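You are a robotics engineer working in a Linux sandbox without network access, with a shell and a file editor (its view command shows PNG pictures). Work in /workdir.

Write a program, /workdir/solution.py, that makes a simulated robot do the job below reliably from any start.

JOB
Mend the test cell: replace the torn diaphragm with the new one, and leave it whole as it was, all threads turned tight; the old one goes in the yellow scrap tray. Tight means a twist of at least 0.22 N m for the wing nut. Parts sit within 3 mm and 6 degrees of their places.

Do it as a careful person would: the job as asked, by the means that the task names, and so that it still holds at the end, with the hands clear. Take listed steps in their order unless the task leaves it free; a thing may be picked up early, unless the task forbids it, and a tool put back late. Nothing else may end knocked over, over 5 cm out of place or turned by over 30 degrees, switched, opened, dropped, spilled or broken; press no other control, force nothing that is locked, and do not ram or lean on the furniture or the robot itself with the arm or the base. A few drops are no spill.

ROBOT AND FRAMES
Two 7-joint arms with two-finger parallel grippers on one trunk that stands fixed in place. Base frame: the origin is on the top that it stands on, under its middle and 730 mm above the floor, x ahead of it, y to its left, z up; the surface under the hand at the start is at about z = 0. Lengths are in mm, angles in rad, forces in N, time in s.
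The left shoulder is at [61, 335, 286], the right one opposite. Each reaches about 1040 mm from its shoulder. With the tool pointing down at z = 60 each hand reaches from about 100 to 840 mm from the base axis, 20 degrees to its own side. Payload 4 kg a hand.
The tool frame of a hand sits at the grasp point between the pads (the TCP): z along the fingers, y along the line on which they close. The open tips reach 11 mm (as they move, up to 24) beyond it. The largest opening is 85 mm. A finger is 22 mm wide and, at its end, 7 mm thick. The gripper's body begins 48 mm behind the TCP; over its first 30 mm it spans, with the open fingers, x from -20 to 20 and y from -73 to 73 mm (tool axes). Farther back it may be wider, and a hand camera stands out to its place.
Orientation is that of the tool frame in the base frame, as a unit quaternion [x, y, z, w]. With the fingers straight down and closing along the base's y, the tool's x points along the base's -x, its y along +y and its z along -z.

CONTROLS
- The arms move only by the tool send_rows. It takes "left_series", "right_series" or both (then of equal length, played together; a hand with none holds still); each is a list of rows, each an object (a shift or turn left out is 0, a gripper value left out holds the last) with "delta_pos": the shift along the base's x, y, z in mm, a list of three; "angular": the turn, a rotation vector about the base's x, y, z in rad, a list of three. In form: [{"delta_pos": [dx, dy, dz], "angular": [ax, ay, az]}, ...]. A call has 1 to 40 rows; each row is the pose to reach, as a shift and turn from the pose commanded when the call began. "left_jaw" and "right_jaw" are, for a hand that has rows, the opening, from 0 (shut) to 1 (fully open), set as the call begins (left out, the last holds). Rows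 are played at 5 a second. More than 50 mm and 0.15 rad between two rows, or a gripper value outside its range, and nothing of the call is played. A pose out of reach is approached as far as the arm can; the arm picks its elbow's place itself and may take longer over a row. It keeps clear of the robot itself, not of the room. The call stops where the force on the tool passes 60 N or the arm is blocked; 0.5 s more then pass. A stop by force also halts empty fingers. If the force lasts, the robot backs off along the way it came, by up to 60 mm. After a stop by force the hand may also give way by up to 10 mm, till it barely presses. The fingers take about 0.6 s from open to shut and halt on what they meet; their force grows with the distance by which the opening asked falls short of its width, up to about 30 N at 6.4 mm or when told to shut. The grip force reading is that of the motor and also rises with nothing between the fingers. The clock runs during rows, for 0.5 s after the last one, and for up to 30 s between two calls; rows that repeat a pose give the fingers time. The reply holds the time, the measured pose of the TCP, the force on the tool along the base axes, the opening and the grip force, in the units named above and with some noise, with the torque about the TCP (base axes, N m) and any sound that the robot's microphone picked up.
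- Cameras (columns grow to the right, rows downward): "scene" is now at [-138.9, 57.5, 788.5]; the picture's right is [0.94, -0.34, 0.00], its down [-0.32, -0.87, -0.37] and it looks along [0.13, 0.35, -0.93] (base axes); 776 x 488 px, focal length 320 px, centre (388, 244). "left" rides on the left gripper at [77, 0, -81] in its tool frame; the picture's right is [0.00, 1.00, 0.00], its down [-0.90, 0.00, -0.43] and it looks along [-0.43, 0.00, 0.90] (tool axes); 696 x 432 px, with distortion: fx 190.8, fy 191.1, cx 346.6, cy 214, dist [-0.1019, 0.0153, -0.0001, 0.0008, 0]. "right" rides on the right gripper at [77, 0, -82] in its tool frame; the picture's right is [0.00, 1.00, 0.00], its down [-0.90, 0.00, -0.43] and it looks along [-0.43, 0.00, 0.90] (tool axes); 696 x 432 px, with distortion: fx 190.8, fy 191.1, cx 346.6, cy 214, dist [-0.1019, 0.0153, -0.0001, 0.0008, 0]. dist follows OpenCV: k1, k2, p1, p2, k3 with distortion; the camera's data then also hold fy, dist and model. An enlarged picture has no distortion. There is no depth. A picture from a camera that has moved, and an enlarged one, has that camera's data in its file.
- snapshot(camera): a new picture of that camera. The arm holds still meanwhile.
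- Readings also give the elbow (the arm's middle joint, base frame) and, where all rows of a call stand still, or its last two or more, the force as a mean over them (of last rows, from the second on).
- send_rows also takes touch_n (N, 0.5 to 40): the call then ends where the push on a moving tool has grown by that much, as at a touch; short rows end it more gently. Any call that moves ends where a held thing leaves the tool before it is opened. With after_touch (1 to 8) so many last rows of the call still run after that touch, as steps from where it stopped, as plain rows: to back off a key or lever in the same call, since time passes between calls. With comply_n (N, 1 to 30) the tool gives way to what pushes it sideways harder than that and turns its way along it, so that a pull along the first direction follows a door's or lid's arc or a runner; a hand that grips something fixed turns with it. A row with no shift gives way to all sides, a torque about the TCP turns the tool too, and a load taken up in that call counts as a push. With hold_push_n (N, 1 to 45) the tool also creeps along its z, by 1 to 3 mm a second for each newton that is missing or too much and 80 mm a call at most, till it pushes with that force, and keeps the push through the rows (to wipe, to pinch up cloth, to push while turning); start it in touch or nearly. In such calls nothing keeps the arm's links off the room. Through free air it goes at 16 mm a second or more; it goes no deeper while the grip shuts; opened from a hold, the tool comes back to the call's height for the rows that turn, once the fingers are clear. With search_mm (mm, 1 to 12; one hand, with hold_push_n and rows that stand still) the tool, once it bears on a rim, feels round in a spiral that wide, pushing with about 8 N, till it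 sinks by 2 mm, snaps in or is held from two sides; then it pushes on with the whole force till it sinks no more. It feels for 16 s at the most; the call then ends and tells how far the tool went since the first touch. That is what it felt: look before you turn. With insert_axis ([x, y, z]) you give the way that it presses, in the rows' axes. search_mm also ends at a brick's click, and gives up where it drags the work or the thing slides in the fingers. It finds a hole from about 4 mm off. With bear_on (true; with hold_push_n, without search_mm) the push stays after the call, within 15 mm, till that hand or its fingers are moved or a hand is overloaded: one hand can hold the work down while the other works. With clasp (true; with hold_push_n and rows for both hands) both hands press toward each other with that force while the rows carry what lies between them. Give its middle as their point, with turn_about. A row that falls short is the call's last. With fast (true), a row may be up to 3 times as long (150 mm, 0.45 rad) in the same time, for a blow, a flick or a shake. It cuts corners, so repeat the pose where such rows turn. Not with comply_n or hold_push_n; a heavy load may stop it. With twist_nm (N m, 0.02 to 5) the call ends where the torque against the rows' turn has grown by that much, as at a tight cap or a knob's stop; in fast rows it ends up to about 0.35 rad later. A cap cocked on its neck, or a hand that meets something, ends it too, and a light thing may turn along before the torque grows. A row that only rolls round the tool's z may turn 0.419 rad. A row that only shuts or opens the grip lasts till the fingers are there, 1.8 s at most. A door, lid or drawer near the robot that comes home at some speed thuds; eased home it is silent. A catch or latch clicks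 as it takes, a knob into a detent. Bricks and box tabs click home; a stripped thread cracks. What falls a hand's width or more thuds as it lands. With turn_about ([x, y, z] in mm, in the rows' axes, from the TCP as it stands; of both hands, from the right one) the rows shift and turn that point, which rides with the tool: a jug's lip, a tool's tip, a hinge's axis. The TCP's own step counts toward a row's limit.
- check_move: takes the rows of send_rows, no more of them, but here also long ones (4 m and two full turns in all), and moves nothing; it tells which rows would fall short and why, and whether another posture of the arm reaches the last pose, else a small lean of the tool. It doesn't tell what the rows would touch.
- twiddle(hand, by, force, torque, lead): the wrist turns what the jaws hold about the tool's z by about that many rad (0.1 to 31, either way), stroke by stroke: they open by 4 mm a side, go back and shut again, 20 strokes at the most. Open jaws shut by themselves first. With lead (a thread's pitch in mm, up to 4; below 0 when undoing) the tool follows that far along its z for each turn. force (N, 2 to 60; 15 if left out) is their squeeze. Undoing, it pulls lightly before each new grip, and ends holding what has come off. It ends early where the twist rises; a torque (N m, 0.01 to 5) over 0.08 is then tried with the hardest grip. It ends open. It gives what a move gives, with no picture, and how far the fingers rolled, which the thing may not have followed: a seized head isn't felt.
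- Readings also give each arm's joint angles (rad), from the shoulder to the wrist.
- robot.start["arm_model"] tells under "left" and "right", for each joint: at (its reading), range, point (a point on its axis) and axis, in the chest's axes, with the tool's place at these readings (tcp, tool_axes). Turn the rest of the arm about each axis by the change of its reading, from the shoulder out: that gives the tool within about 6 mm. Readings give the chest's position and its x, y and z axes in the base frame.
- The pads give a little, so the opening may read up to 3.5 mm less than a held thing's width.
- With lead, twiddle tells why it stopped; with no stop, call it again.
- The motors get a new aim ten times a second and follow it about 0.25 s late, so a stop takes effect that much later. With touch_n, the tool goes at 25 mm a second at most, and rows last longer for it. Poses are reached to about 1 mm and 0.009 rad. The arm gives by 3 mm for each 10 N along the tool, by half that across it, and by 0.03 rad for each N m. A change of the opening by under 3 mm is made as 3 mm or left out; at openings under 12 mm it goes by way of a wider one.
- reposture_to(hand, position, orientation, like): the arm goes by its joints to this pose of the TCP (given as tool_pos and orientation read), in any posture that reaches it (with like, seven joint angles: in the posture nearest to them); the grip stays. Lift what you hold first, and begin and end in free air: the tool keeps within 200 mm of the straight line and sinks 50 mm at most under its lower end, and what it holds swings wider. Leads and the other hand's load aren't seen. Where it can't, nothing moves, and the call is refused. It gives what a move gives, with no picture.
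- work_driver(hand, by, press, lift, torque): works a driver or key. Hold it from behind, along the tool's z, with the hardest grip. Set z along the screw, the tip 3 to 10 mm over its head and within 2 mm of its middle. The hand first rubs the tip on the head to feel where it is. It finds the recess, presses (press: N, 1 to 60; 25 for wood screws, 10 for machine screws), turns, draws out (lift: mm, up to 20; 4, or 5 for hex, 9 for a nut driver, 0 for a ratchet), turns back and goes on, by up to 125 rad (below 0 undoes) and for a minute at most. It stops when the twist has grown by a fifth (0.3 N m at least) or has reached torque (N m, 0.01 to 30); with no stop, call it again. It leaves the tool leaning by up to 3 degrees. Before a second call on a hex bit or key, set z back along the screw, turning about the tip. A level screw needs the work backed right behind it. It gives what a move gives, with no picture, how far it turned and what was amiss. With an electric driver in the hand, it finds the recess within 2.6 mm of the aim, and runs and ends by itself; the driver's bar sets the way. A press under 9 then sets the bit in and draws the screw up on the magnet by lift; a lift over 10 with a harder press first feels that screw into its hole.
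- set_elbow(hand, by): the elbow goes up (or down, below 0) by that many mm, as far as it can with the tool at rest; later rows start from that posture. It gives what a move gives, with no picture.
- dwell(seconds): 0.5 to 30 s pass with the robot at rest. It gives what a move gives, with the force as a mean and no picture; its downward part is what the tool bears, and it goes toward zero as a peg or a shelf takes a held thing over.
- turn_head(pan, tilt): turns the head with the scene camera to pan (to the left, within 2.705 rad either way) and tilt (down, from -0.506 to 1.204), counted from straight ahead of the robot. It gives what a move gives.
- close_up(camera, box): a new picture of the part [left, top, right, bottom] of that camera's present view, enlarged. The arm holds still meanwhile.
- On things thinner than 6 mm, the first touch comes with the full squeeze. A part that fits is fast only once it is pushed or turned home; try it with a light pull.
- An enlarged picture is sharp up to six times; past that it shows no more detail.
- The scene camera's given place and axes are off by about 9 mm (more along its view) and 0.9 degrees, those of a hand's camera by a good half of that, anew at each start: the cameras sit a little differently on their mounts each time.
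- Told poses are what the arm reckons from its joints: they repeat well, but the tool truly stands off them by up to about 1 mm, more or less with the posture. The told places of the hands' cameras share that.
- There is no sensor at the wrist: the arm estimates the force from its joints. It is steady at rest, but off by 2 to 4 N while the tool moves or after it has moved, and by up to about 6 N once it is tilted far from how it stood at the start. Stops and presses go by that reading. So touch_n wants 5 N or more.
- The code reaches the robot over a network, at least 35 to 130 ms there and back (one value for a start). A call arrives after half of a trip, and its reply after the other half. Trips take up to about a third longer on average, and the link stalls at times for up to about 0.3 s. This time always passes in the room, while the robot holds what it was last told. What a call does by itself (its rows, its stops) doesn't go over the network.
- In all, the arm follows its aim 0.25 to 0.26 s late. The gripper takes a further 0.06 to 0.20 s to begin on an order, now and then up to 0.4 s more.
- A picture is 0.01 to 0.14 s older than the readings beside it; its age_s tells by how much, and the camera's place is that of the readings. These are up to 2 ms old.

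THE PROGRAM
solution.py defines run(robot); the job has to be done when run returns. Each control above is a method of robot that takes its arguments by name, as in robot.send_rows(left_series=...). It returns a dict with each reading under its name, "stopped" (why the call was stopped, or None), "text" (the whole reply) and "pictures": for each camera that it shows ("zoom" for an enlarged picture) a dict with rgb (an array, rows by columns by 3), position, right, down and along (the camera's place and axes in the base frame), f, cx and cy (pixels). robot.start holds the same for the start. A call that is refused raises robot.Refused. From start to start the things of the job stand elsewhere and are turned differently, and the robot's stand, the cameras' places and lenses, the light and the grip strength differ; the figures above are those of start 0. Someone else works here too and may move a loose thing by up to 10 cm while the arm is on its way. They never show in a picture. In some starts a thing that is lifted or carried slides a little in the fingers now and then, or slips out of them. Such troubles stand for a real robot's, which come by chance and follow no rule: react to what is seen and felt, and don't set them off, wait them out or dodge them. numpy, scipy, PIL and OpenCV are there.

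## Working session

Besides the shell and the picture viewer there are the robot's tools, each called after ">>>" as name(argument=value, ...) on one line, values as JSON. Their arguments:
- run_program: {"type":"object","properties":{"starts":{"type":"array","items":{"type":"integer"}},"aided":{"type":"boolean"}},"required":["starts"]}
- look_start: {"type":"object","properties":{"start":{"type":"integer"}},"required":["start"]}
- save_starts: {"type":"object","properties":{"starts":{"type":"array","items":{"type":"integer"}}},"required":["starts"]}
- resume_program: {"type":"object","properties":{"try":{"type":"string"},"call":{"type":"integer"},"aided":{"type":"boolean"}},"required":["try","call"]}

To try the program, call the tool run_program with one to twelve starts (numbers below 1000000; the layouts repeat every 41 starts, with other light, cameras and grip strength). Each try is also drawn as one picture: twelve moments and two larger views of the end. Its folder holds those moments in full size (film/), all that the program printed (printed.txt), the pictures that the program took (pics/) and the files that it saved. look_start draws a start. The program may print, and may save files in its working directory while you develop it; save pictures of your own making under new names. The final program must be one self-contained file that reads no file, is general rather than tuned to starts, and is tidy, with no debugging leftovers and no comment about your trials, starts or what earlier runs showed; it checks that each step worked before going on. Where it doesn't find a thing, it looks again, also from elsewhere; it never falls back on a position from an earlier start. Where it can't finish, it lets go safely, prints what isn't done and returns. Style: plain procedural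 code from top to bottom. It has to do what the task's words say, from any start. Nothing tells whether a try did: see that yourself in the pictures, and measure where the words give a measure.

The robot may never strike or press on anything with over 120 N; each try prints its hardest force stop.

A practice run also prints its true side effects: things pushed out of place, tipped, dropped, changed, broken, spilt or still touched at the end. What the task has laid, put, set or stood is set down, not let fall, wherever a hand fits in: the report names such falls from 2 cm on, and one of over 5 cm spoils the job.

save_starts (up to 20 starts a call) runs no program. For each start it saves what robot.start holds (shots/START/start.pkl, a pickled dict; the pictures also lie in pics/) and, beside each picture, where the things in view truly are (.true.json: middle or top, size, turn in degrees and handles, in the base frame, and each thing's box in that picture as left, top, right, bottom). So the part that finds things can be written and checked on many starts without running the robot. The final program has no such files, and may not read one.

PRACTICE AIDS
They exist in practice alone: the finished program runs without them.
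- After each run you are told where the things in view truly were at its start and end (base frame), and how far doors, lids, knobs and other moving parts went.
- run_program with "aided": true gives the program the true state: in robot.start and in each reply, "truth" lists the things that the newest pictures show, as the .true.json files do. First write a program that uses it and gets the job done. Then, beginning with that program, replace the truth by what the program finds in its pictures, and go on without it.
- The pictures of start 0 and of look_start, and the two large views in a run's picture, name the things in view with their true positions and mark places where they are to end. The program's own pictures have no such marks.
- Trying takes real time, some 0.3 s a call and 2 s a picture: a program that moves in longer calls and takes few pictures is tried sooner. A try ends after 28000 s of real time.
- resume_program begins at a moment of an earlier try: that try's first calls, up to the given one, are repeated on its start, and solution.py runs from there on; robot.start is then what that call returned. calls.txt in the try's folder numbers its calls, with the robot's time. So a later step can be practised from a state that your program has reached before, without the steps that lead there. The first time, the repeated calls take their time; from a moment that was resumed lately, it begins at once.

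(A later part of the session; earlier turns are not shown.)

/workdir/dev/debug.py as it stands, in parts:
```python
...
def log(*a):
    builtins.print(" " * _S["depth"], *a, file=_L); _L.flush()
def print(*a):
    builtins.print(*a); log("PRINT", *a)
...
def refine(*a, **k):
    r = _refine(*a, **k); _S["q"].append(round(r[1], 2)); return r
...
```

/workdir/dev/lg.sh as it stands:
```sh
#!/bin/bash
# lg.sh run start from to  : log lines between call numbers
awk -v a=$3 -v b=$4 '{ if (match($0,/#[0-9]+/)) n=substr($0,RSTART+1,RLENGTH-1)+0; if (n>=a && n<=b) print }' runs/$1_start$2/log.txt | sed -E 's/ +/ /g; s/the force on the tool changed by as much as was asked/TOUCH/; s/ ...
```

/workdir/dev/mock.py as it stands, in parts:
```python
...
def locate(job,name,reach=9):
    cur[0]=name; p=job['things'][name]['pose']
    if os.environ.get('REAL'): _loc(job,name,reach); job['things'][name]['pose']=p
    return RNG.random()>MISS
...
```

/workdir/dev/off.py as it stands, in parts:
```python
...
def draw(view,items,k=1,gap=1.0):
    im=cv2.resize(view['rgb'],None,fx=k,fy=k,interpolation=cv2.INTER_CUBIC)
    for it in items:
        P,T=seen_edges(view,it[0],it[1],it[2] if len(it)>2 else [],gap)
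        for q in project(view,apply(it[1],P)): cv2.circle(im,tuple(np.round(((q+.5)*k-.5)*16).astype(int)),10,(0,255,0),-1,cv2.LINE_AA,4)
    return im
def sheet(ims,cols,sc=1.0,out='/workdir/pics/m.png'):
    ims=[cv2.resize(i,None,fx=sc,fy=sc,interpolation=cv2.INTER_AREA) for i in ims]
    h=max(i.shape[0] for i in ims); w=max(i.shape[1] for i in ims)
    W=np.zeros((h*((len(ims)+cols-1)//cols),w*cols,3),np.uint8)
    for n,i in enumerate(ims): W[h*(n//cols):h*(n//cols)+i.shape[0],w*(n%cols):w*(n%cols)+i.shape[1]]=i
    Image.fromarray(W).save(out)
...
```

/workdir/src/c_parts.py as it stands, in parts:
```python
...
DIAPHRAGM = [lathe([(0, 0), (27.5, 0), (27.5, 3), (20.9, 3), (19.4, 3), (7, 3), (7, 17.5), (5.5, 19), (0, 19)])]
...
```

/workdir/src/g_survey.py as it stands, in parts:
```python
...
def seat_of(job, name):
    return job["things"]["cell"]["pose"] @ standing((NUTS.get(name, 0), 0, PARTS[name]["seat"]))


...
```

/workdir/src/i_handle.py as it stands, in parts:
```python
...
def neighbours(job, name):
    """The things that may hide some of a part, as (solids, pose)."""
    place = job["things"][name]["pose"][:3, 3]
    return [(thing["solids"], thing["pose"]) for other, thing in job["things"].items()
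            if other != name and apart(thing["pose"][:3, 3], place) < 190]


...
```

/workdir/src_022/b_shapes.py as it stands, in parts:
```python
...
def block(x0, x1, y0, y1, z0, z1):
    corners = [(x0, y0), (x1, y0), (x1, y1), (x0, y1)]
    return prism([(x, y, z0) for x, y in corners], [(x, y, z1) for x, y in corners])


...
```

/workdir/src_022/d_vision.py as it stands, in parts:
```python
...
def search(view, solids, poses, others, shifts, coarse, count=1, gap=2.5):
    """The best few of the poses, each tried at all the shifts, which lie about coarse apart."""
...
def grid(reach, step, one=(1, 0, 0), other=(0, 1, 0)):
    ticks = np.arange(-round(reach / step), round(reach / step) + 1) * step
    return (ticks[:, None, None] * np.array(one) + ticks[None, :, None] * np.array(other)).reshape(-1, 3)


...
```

```bash
cd /workdir; cat > dev/dq.py <<'E'
exec(open('/workdir/dev/off.py').read())
def ld(f):
    d=pickle.load(open(f,'rb')); v=d['view']; v['rgb']=cv2.imdecode(v['rgb'],1); return v,d['state'],d['truth'],d['args']
if __name__=='__main__':
  ims=[]
  for s in (0,1,5,6,7,10,13,14,35):
    n=0
    for f in sorted(glob.glob('/workdir/runs/023_start%d/v*locate.pkl'%s)):
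        v,job,truth,a=ld(f)
        if 'diaph' not in a[0] or job['things'][a[0]]['pose'][2,3]<30: continue
        n+=1
        if n>3: break
        th=job['things'][a[0]]; t=[x for x in truth if x['name']==a[0]]
        out=[]
        for others in (neighbours(job,a[0]),[([block(-83,83,-36,36,5,38.9)],job['things']['cell']['pose'])]):
            fits=sorted([refine(v,DIAPHRAGM,p,others,[2,2,0,0,0,0]) for p in search(v,DIAPHRAGM,[th['pose']],others,grid(9,.75),.75,count=3,gap=1.5)],key=lambda f:-f[1])
            out.append('%s d%s'%([round(f[1],2) for f in fits],fits[0][0][:2,3]-seat_of(job,a[0])[:2,3]))
        print(s,a[0],out, np.array(t[0]['centre'][:2])-seat_of(job,a[0])[:2,3] if t else '')
        if s in (14,5,0): ims.append(draw(v,[(DIAPHRAGM,fits[0][0],others)],1,2.5))
  sheet(ims,4,0.8)
E
python3 dev/dq.py
```

```text
0 torn diaphragm ['[0.36, 0.21, 0.19] d[-0.4  -0.98]', '[0.47, 0.25, 0.25] d[-0.41 -0.96]'] [0.17 0.01]
0 new diaphragm ['[0.33, 0.15, 0.12] d[-1.12 -0.64]', '[0.46, 0.24, 0.22] d[-1.05 -0.64]'] [-0.83  0.01]
1 torn diaphragm ['[0.34, 0.24, 0.15] d[ 0.19 -1.51]', '[0.44, 0.26, 0.25] d[ 0.16 -1.48]'] [-0.49 -0.98]
1 new diaphragm ['[0.31, 0.12, 0.1] d[ 0.14 -0.09]', '[0.47, 0.24, 0.23] d[ 0.16 -0.04]'] [-0.49  0.02]
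5 torn diaphragm ['[0.32, 0.11, 0.11] d[-0.41 -1.37]', '[0.41, 0.26, 0.22] d[-0.37 -1.2 ]'] [-1.2  -1.69]
5 new diaphragm ['[0.26, 0.17, 0.15] d[ 0.03 -0.62]', '[0.46, 0.22, 0.2] d[ 0.01 -0.63]'] [-0.2  -0.69]
6 torn diaphragm ['[0.37, 0.16, 0.15] d[-1.15 -1.1 ]', '[0.49, 0.25, 0.18] d[-1.12 -1.04]'] [-0.8  -0.99]
6 new diaphragm ['[0.25, 0.16, 0.12] d[-0.45 -0.05]', '[0.47, 0.25, 0.24] d[-0.45 -0.06]'] [-0.8   0.01]
7 torn diaphragm ['[0.33, 0.19, 0.15] d[-0.23  0.55]', '[0.5, 0.25, 0.2] d[-0.26  0.55]'] [0.34 0.73]
7 new diaphragm ['[0.61, 0.21, 0.12] d[-0.39  0.13]', '[0.53, 0.26, 0.22] d[-0.4   0.15]'] [0.34 0.73]
10 torn diaphragm ['[0.37, 0.16, 0.13] d[-0.49 -0.73]', '[0.51, 0.28, 0.2] d[-0.47 -0.69]'] [-0.73 -1.03]
10 new diaphragm ['[0.32, 0.12, 0.09] d[-0.29 -0.41]', '[0.47, 0.25, 0.24] d[-0.3  -0.42]'] [ 0.27 -0.03]
13 torn diaphragm ['[0.53, 0.25, 0.19] d[-2.41  0.25]', '[0.61, 0.34, 0.31] d[-2.39  0.31]'] [-0.07 -0.66]
13 new diaphragm ['[0.51, 0.19, 0.17] d[-0.71  0.38]', '[0.67, 0.32, 0.29] d[-0.6   0.45]'] [0.93 0.34]
14 torn diaphragm ['[0.29, 0.12, 0.11] d[-0.08 -1.16]', '[0.38, 0.24, 0.18] d[-0.03 -1.09]'] [-0.16 -0.42]
14 new diaphragm ['[0.23, 0.09, 0.08] d[ 0.34 -0.33]', '[0.45, 0.21, 0.18] d[ 0.37 -0.25]'] [ 0.84 -0.42]
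14 new diaphragm ['[0.23, 0.09, 0.07] d[ 0.15 -0.34]', '[0.48, 0.21, 0.19] d[ 0.14 -0.24]'] [ 0.84 -0.42]
35 torn diaphragm ['[0.35, 0.24, 0.14] d[ 0.04 -1.14]', '[0.52, 0.27, 0.19] d[ 0.11 -1.03]'] [-0.12 -0.88]
35 new diaphragm ['[0.35, 0.16, 0.1] d[0.58 0.66]', '[0.5, 0.24, 0.21] d[0.59 0.68]'] [0.88 1.12]
```

View /workdir/pics/m.png

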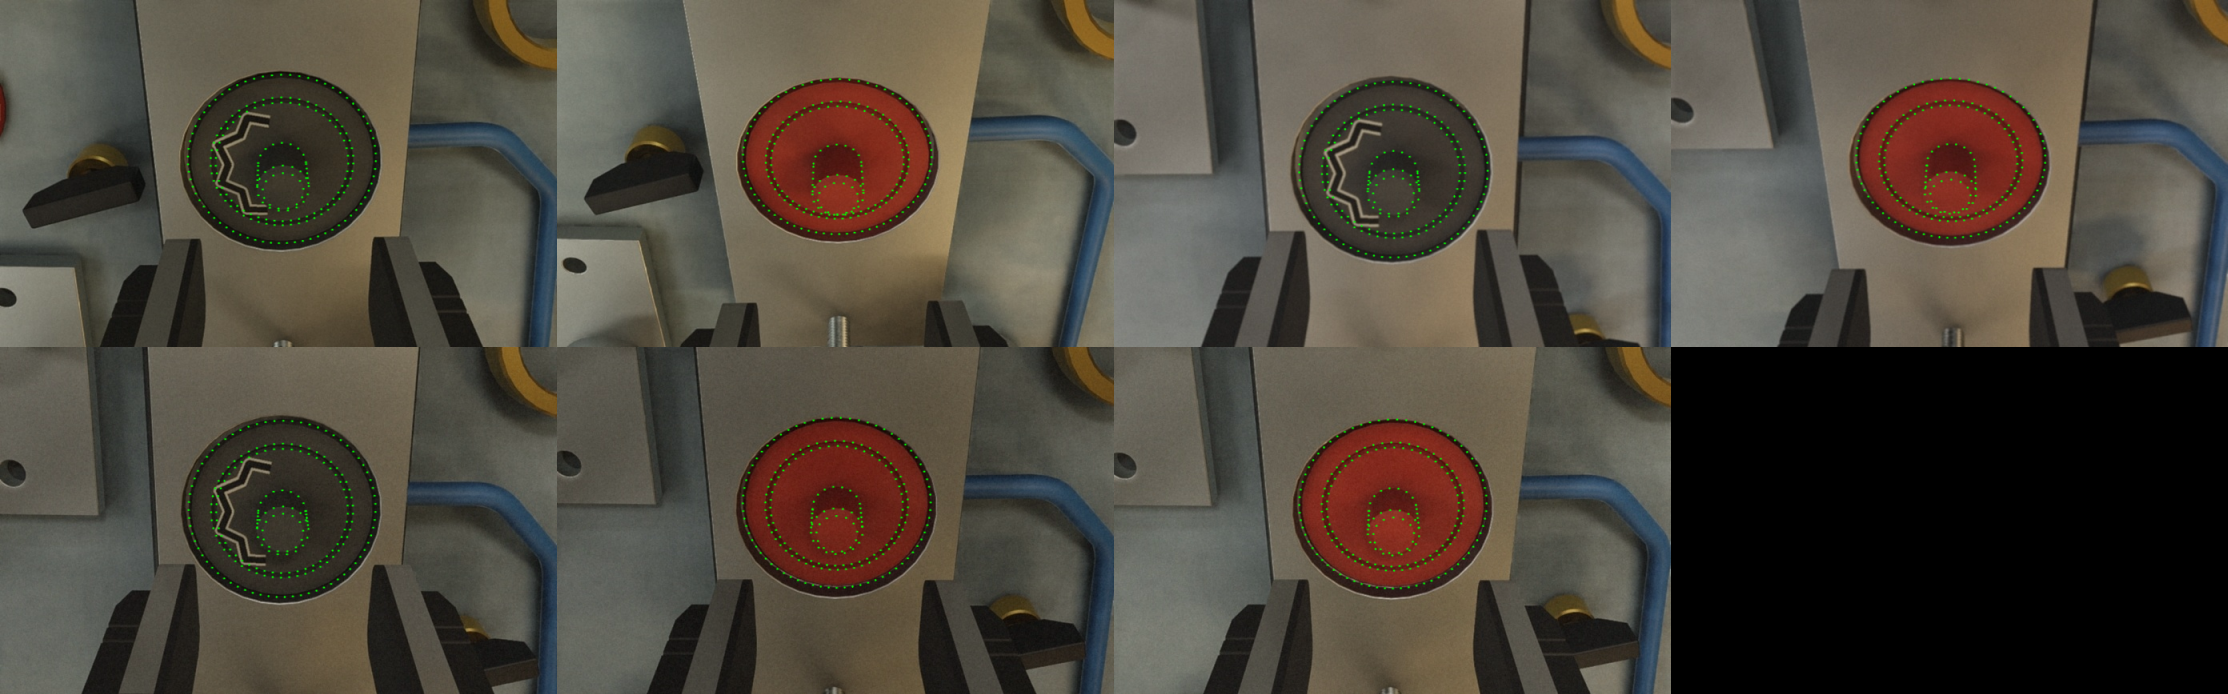

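```bash
cd /workdir; cat > dev/el.py <<'E'
import re,glob,sys
import numpy as np
for f in sorted(glob.glob('/workdir/runs/%s_start*/log.txt'%sys.argv[1])):
    s=f.split('start')[1].split('/')[0]; last=None
    for l in open(f):
        m=re.search(r"#(\d+) (\w+) t(\d+) \[(.*?)\] az(\S+) F.* e(\d+) j3 (\S+) j7 (\S+)",l)
        if m:
            p=np.fromstring(m.group(4),sep=' '); az,e,j3=float(m.group(5)),int(m.group(6)),float(m.group(7))
            if last is not None and m.group(2).startswith('send') and int(m.group(1))>12:
                daz=np.radians((az-last[1]+180)%360-180)
                if abs(daz)<2.5 and abs(j3-last[3]+0.27*daz)>0.33+0.15*abs(daz): print(s,m.group(1),m.group(2),last[0],last[1],'->',p,az,'col %.0f'%np.hypot(p[0]-60,p[1]-330),'j3',last[3],j3,'e',e,'j7',m.group(8))
            last=(p,az,e,j3)
E
python3 dev/el.py 023; dev/lg.sh 023 35 57 100 150 | grep -v "TRUTH" | cut -c1-230 | sed -n 1,60p
```

```text
0 193 send4 [132.7 203.3 103.1] 91.9 -> [132.7 203.4 103.1] 91.9 col 146 j3 -0.15 -0.79 e 554 j7 -0.34
0 199 send4 [132.9 203.8 103.7] 92.4 -> [132.7 203.9 103.7] 92.6 col 146 j3 -0.56 -1.6 e 389 j7 -0.68
0 212 send4 [132.8 203.6 106.1] 91.9 -> [132.8 203.7 106.2] 91.9 col 146 j3 -0.56 -1.24 e 480 j7 -0.56
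0 218 send4 [133.1 203.2 106.2] 91.9 -> [140.2 206.4 121.3] 91.7 col 147 j3 -0.64 -1.7 e 378 j7 -0.70
0 395 send15 [ 85.3 155.5 120.6] 52.1 -> [  8.8 242.2 121.1] -60.1 col 102 j3 -0.54 -0.66 e 590 j7 -3.06
7 340 send2 [ 336.  -476.7   68.7] -59.9 -> [ 336.6 -477.5  121.8] -59.9 col 854 j3 0.18 -0.24 e 695 j7 -1.37
 < plan_taking ['spring cap'] #57 (([191.12, 261.88, 99.5 , 0.78, 0. ]), ([321.56, 151.83, 29.5 , 2.09, 0. ])) checks 10 cpu 1.4
 < allot_parking [] #57 False {'cover': (([354., 240.]), 0), 'clamp ring': (([123., 117.]), 0), 'second wing nut': (([184., 156.]), 0), 'first wing nu
 > unscrew ['first wing nut'] #57
 > reach_nut ['first wing nut'] #57
 #58 CHK 17 [142.8 213.89 150. ] az61 lean0 right hand would fall short: row 12, 13, 14, 15 (row 12: the arm would meet the other arm; short by 2.0 mm
 #59 CHK 17 [142.8 213.89 150. ] az51 lean0 right hand would fall short: row 12, 13, 14, 15 (row 12: the arm would meet the other arm; short by 1.0 mm
 #60 CHK 18 [142.8 213.89 150. ] az71 lean0 right hand would fall short: row 13, 14, 15, 16, 17 (row 13: the arm would meet the other arm; short by 2.
 #61 CHK 17 [142.8 213.89 150. ] az41 lean0 right hand would fall short: row 12, 13, 14, 15 (row 12: the arm would meet the other arm; short by 1.0 mm
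 #62 CHK 18 [142.8 213.89 150. ] az81 lean0 right hand would fall short: row 5, 6, 12, 13, 14, 15, 16, 17, 18 (row 5: the arm would meet the other arm
 #63 CHK 17 [142.8 213.89 150. ] az31 lean0 right hand would fall short: row 13, 14 (row 13: the arm would meet the other arm; short by 2.0 mm and 0.7
 #64 CHK 18 [142.8 213.89 150. ] az91 lean0 right hand would fall short: row 5, 6, 7, 12, 13, 14, 15, 16, 17, 18 (row 5: the arm would meet the other 
 #65 CHK 16 [142.8 213.89 150. ] az21 lean0 right hand would fall short: row 12, 13 (row 12: the arm would meet the other arm; short by 2.0 mm and 0.5
 #66 CHK 18 [142.8 213.89 150. ] az101 lean0 right hand would fall short: row 5, 6, 7, 12, 13, 14, 15, 16, 17, 18 (row 5: the arm would meet the other
 #67 CHK 16 [142.8 213.89 150. ] az11 lean0 right hand would fall short: row 12, 13 (row 12: the arm would meet the other arm; short by 1.0 mm and 0.3
 #68 CHK 19 [142.8 213.89 150. ] az111 lean0 right hand would fall short: row 6, 7, 8, 13, 14, 15, 16, 17, 18, 19 (row 6: the arm would meet the other
 #69 CHK 16 [142.8 213.89 150. ] az1 lean0 right hand would fall short: row 12, 13 (row 12: the arm would meet the other arm; short by 1.0 mm and 0.19
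 #70 CHK 19 [142.8 213.89 150. ] az121 lean0 right hand would fall short: row 5, 6, 7, 8, 9, 12, 13, 14, 15, 16, 17, 18, 19 (row 5: the arm would meet
 < mid_stroke ['first wing nut'] #71 -0.15 checks 14 cpu 0.2
 #72 send11 t66 [142.3 214.9 141.6] az-8.3 F [1.1, 3.5, -0.3] Tz -0.03 o 48.5 e592 j3 -0.43 j7 -1.81 
 < locate ['first wing nut'] #73 True q [0.61, 0.61, 0.45] at [142.57 213.58 61. ] err [-0.43 -0.42 -0. ] yaw 44.8 true -135.0 tilt 0/0.0 cpu 0.7
 #74 send1 t68 [143.1 213.4 128.8] az-8.4 F [-2.7, 0.7, 2.9] Tz -0.16 o 48.5 e589 j3 -0.42 j7 -1.81 
 #75 send2 t68 [142.4 213.7 119.8] az-9.1 F [-1.2, 0.2, 1.1] Tz -0.07 o 48.5 e585 j3 -0.42 j7 -1.81 {'touch_n': 12} 
 #76 send5 t70 [143. 213.9 97.9] az-8.4 F [-3.0, -0.1, 0.7] Tz 0.11 o 48.5 e575 j3 -0.43 j7 -1.84 {'touch_n': 12} 
 #77 send6 t72 [143. 213.9 98.3] az44.5 F [-0.8, -1.1, 1.1] Tz 0.11 o 48.5 e561 j3 -0.63 j7 -1.04 
 #78 send2 t73 [142.9 214. 98.4] az44.6 F [-1.4, -0.5, 1.7] Tz 0.21 o 8.0 e561 j3 -0.63 j7 -1.04 
 < reach_nut ['first wing nut'] #78 False checks 14 cpu 0.9
 #79 send5 t75 [142.8 214. 98.7] az81.2 F [-2.8, 2.0, 1.4] Tz -0.12 o 8.0 e545 j3 -0.79 j7 -0.49 
 #80 send2 t76 [142.8 214. 98.7] az81.2 F [-2.7, 1.7, 1.5] Tz -0.1 o 48.5 e544 j3 -0.79 j7 -0.49 
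 #81 send20 t81 [143.5 214.2 99. ] az-98.8 F [-2.6, 0.4, -0.1] Tz 0.06 o 48.5 e582 j3 0.37 j7 -2.90 
 #82 send2 t82 [143.1 214.2 98.7] az-98.6 F [-3.9, 0.0, -1.1] Tz 0.12 o 8.0 e582 j3 0.37 j7 -2.90 
 #83 send20 t87 [142.5 213.1 99.4] az81.6 F [-3.8, -4.3, 3.4] Tz -0.07 o 8.0 e574 j3 -0.46 j7 -0.29 
 #84 send2 t89 [142.7 213.3 99.4] az81.4 F [-0.7, -0.8, 3.1] Tz 0.09 o 48.1 e575 j3 -0.46 j7 -0.29 
 #85 send20 t94 [142.6 213.4 99.2] az-98.6 F [-3.5, -0.9, 2.0] Tz -0.02 o 48.1 e571 j3 0.59 j7 -2.77 
 #86 send2 t95 [142.7 213.5 99.3] az-98.6 F [-2.3, -1.2, 2.5] Tz -0.05 o 8.0 e571 j3 0.59 j7 -2.77 
 #87 send20 t100 [142.7 213.7 99.9] az81.2 F [0.0, 1.1, 0.5] Tz -0.01 o 8.0 e585 j3 -0.23 j7 -0.15 
 #88 send2 t101 [142.7 213.7 99.9] az81.2 F [-0.1, 1.1, 0.1] Tz 0.0 o 48.5 e585 j3 -0.23 j7 -0.15 
 #89 send20 t106 [142.8 214.1 99.9] az-98.3 F [-1.4, -1.4, 2.4] Tz 0.2 o 48.5 e556 j3 0.76 j7 -2.67 
 #90 send2 t107 [142.9 214.1 99.9] az-98.8 F [-2.1, -0.2, 2.5] Tz 0.2 o 8.0 e556 j3 0.76 j7 -2.67 
 #91 send20 t112 [142.7 213.1 100.7] az81.7 F [-2.6, -3.6, 2.5] Tz 0.03 o 8.0 e586 j3 -0.19 j7 -0.11 
 #92 send2 t114 [142.3 213. 100.9] az81.7 F [-1.5, 1.9, -0.1] Tz 0.01 o 48.5 e587 j3 -0.19 j7 -0.11 
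 #93 send20 t118 [143.3 213.8 100.2] az-98.8 F [-1.5, -1.0, 2.0] Tz 0.02 o 48.5 e550 j3 0.81 j7 -2.65 
 #94 send2 t120 [143. 213.7 99.9] az-98.6 F [-3.0, -0.5, 1.2] Tz 0.07 o 8.0 e550 j3 0.81 j7 -2.65 
 #95 send20 t124 [142.8 213.3 100.6] az81.9 F [-3.5, -1.8, 0.6] Tz -0.14 o 8.0 e587 j3 -0.17 j7 -0.10 
 #96 send2 t126 [143.2 213.9 101.1] az81.4 F [-2.2, 1.4, 0.6] Tz 0.1 o 48.5 e587 j3 -0.17 j7 -0.10 
 #97 send20 t130 [142.7 213.6 101.5] az-97.9 F [-2.1, 0.9, 1.3] Tz -0.07 o 48.5 e555 j3 0.78 j7 -2.65 
 #98 send2 t132 [142.9 213.6 101.4] az-98.2 F [-1.0, -0.4, 1.7] Tz -0.01 o 8.0 e555 j3 0.78 j7 -2.65 
 #99 send20 t136 [142.8 213.4 101.9] az81.5 F [-1.9, 0.4, 1.3] Tz 0.12 o 8.0 e588 j3 -0.16 j7 -0.10 
 #100 send2 t138 [143.1 213.5 102. ] az81.4 F [-1.7, 0.6, 1.8] Tz 0.14 o 48.5 e588 j3 -0.16 j7 -0.10 
```

```bash
cd /workdir; for s in 0 35 36 10; do echo == $s; grep -A16 "> reach_nut" runs/023_start$s/log.txt | grep "CHK\|< mid" | sed -E 's/right hand would fall short//; s/the arm would meet//; s/another posture.*//; s/ +/ /g' | cut -c1-150 | head -16; done; dev/lg.sh 023 0 392 400 300
```

```text
== 0
 < mid_stroke ['first wing nut'] #61 1.28 checks 1 cpu 0.0
 #139 CHK 14 [132.99 203.14 150. ] az62 lean0 : row 9, 10, 11, 12 (row 9: the other arm; short by 1.0 mm and 0.314 rad; 
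 #140 CHK 14 [132.99 203.14 150. ] az52 lean0 : row 9, 10, 11, 12 (row 9: the other arm; short by 0.0 mm and 0.14 rad; 
 #141 CHK 14 [132.99 203.14 150. ] az72 lean0 : row 9, 10, 11, 12 (row 9: the other arm; short by 1.0 mm and 0.489 rad; 
 #142 CHK 14 [132.99 203.14 150. ] az42 lean0 : row 10, 11 (row 10: the other arm; short by 2.0 mm and 0.663 rad; 
 #143 CHK 14 [132.99 203.14 150. ] az82 lean0 : row 2, 9, 10, 11, 12, 13, 14 (row 2: the other arm; short by 46.0 mm and 0.017 rad; no clear posture r
 #144 CHK 14 [132.99 203.14 150. ] az32 lean0 : row 10, 11 (row 10: the other arm; short by 1.0 mm and 0.471 rad; 
 #145 CHK 15 [132.99 203.14 150. ] az92 lean0 : row 2, 3, 9, 10, 11, 12, 13, 14, 15 (row 2: the other arm; short by 5.0 mm and 0.052 rad; no clear pos
 #146 CHK 14 [132.99 203.14 150. ] az22 lean0 : row 10, 11 (row 10: the other arm; short by 1.0 mm and 0.297 rad; 
 #147 CHK 15 [132.99 203.14 150. ] az102 lean0 : row 2, 3, 4, 5, 6, 7, 8, 9, 10, 11, 12, 13, 14, 15 (row 2: the other arm; short by 4.0 mm and 0.052 r
 #148 CHK 14 [132.99 203.14 150. ] az12 lean0 : row 10 (row 10: the other arm; short by 0.0 mm and 0.122 rad; 
 #149 CHK 15 [132.99 203.14 150. ] az112 lean0 : row 2, 3, 4, 9, 10, 11, 12, 13, 14, 15 (row 2: the other arm; short by 10.0 mm and 0.14 rad; no clear
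 < mid_stroke ['second wing nut'] #150 0.04 checks 12 cpu 0.1
== 35
 #58 CHK 17 [142.8 213.89 150. ] az61 lean0 : row 12, 13, 14, 15 (row 12: the other arm; short by 2.0 mm and 0.541 rad; 
 #59 CHK 17 [142.8 213.89 150. ] az51 lean0 : row 12, 13, 14, 15 (row 12: the other arm; short by 1.0 mm and 0.367 rad; 
 #60 CHK 18 [142.8 213.89 150. ] az71 lean0 : row 13, 14, 15, 16, 17 (row 13: the other arm; short by 2.0 mm and 0.716 rad; 
 #61 CHK 17 [142.8 213.89 150. ] az41 lean0 : row 12, 13, 14, 15 (row 12: the other arm; short by 1.0 mm and 0.192 rad; 
 #62 CHK 18 [142.8 213.89 150. ] az81 lean0 : row 5, 6, 12, 13, 14, 15, 16, 17, 18 (row 5: the other arm; short by 3.0 mm and 0.07 rad; no clear postu
 #63 CHK 17 [142.8 213.89 150. ] az31 lean0 : row 13, 14 (row 13: the other arm; short by 2.0 mm and 0.716 rad; 
 #64 CHK 18 [142.8 213.89 150. ] az91 lean0 : row 5, 6, 7, 12, 13, 14, 15, 16, 17, 18 (row 5: the other arm; short by 8.0 mm and 0.227 rad; no clear p
 #65 CHK 16 [142.8 213.89 150. ] az21 lean0 : row 12, 13 (row 12: the other arm; short by 2.0 mm and 0.541 rad; 
 #66 CHK 18 [142.8 213.89 150. ] az101 lean0 : row 5, 6, 7, 12, 13, 14, 15, 16, 17, 18 (row 5: the other arm; short by 13.0 mm and 0.384 rad; no clear
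 #67 CHK 16 [142.8 213.89 150. ] az11 lean0 : row 12, 13 (row 12: the other arm; short by 1.0 mm and 0.367 rad; 
 #68 CHK 19 [142.8 213.89 150. ] az111 lean0 : row 6, 7, 8, 13, 14, 15, 16, 17, 18, 19 (row 6: the other arm; short by 17.0 mm and 0.541 rad; no clear
 #69 CHK 16 [142.8 213.89 150. ] az1 lean0 : row 12, 13 (row 12: the other arm; short by 1.0 mm and 0.192 rad; 
 #70 CHK 19 [142.8 213.89 150. ] az121 lean0 : row 5, 6, 7, 8, 9, 12, 13, 14, 15, 16, 17, 18, 19 (row 5: the other arm; short by 3.0 mm and 0.087 rad;
 < mid_stroke ['first wing nut'] #71 -0.15 checks 14 cpu 0.2
 < mid_stroke ['second wing nut'] #153 0.95 checks 1 cpu 0.0
== 36
 #59 CHK 17 [141.8 213.93 150. ] az61 lean0 : row 12, 13, 14, 15 (row 12: the other arm; short by 1.0 mm and 0.489 rad; 
 #60 CHK 17 [141.8 213.93 150. ] az51 lean0 : row 12, 13, 14, 15 (row 12: the other arm; short by 1.0 mm and 0.332 rad; 
 #61 CHK 18 [141.8 213.93 150. ] az71 lean0 : row 13, 14, 15, 16, 17 (row 13: the other arm; short by 2.0 mm and 0.646 rad; 
 #62 CHK 17 [141.8 213.93 150. ] az41 lean0 : row 12, 13, 14, 15 (row 12: the other arm; short by 0.0 mm and 0.157 rad; 
 #63 CHK 18 [141.8 213.93 150. ] az81 lean0 : row 5, 6, 12, 13, 14, 15, 16, 17, 18 (row 5: the other arm; short by 2.0 mm and 0.07 rad; no clear postu
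 #64 CHK 17 [141.8 213.93 150. ] az31 lean0 : row 13, 14 (row 13: the other arm; short by 2.0 mm and 0.681 rad; 
 #65 CHK 18 [141.8 213.93 150. ] az91 lean0 : row 5, 6, 7, 12, 13, 14, 15, 16, 17, 18 (row 5: the other arm; short by 8.0 mm and 0.227 rad; no clear p
 #66 CHK 16 [141.8 213.93 150. ] az21 lean0 : row 12, 13 (row 12: the other arm; short by 1.0 mm and 0.524 rad; 
 #67 CHK 18 [141.8 213.93 150. ] az101 lean0 : row 5, 6, 7, 12, 13, 14, 15, 16, 17, 18 (row 5: the other arm; short by 13.0 mm and 0.384 rad; no clear
 #68 CHK 16 [141.8 213.93 150. ] az11 lean0 : row 12, 13 (row 12: the other arm; short by 1.0 mm and 0.349 rad; 
 #69 CHK 19 [141.8 213.93 150. ] az111 lean0 : row 6, 7, 8, 13, 14, 15, 16, 17, 18, 19 (row 6: the other arm; short by 18.0 mm and 0.541 rad; no clear
 #70 CHK 16 [141.8 213.93 150. ] az1 lean0 : row 12 (row 12: the other arm; short by 0.0 mm and 0.175 rad; 
 #71 CHK 19 [141.8 213.93 150. ] az121 lean0 : row 5, 6, 7, 8, 9, 12, 13, 14, 15, 16, 17, 18, 19 (row 5: the other arm; short by 2.0 mm and 0.07 rad; 
 < mid_stroke ['first wing nut'] #72 -0.15 checks 14 cpu 0.2
 #155 CHK 15 [237.9 310.44 150. ] az54 lean0 : row 1, 2, 3, 4, 5, 6, 7, 8, 9, 10, 11, 12, 13, 14, 15 (row 1: the other arm; short by 90.0 mm and 0.087
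 #156 CHK 15 [237.9 310.44 150. ] az44 lean0 : row 1, 2, 3, 4, 5, 6, 7, 8, 9, 10, 11, 12, 13, 14, 15 (row 1: the other arm; short by 89.0 mm and 0.14 
== 10
 < mid_stroke ['first wing nut'] #57 1.13 checks 1 cpu 0.0
 #135 CHK 15 [203.96 274.1 150. ] az57 lean0 : row 11 (row 11: the other arm; short by 0.0 mm and 0.052 rad; 
 < mid_stroke ['second wing nut'] #136 0.81 checks 2 cpu 0.0
 < plan_taking ['new diaphragm'] #393 (([ 8.16, 241.95, 32.72, -1.05, -0.26]), ([ 88.13, 158.28, 68.72, 0.79, -0.26])) checks 4 cpu 0.1
 #394 send1 t579 [ 85.3 155.5 120.6] az52.1 F [-0.7, 0.1, -2.5] Tz 0.21 o 35.6 e613 j3 -0.54 j7 -0.95 hardest press of base, trunk or arm so far: 56 N stops so far: 2
 #395 send15 t585 [ 8.8 242.2 121.1] az-60.1 F [-0.6, 0.6, -2.4] Tz 0.19 o 35.6 e590 j3 -0.66 j7 -3.06 hardest press of base, trunk or arm so far: 56 N stops so far: 2
 < locate ['new diaphragm'] #396 True q [0.54, 0.25, 0.23] at [ 5.07 246.69 -0. ] err [ 0.07 -0.31 -0.5 ] yaw 90.0 true 50.0 tilt 0/0.0 cpu 0.4
 #397 send2 t586 [ 6.8 242.2 62.4] az-59.9 F [-0.3, -0.5, -1.0] Tz 0.14 o 35.6 e577 j3 -0.45 j7 -2.96 hardest press of base, trunk or arm so far: 56 N stops so far: 2
 #398 send2 t587 [ 8. 242.6 52.7] az-59.9 F [-1.0, 0.1, -0.5] Tz 0.06 o 35.6 e575 j3 -0.39 j7 -2.90 {'touch_n': 12} hardest press of base, trunk or arm so far: 56 N stops so far: 2
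 #399 send4 t588 [ 7.1 243.1 32.8] az-59.9 F [-1.2, -1.7, -0.2] Tz 0.02 o 35.6 e568 j3 -0.29 j7 -2.80 {'touch_n': 12} hardest press of base, trunk or arm so far: 56 N stops so far: 2
 #400 send3 t590 [ 7.1 243.1 32.9] az-59.9 F [-1.3, -1.6, 0.0] Tz 0.06 o 11.5 e568 j3 -0.29 j7 -2.80 hardest press of base, trunk or arm so far: 56 N stops so far: 2
```

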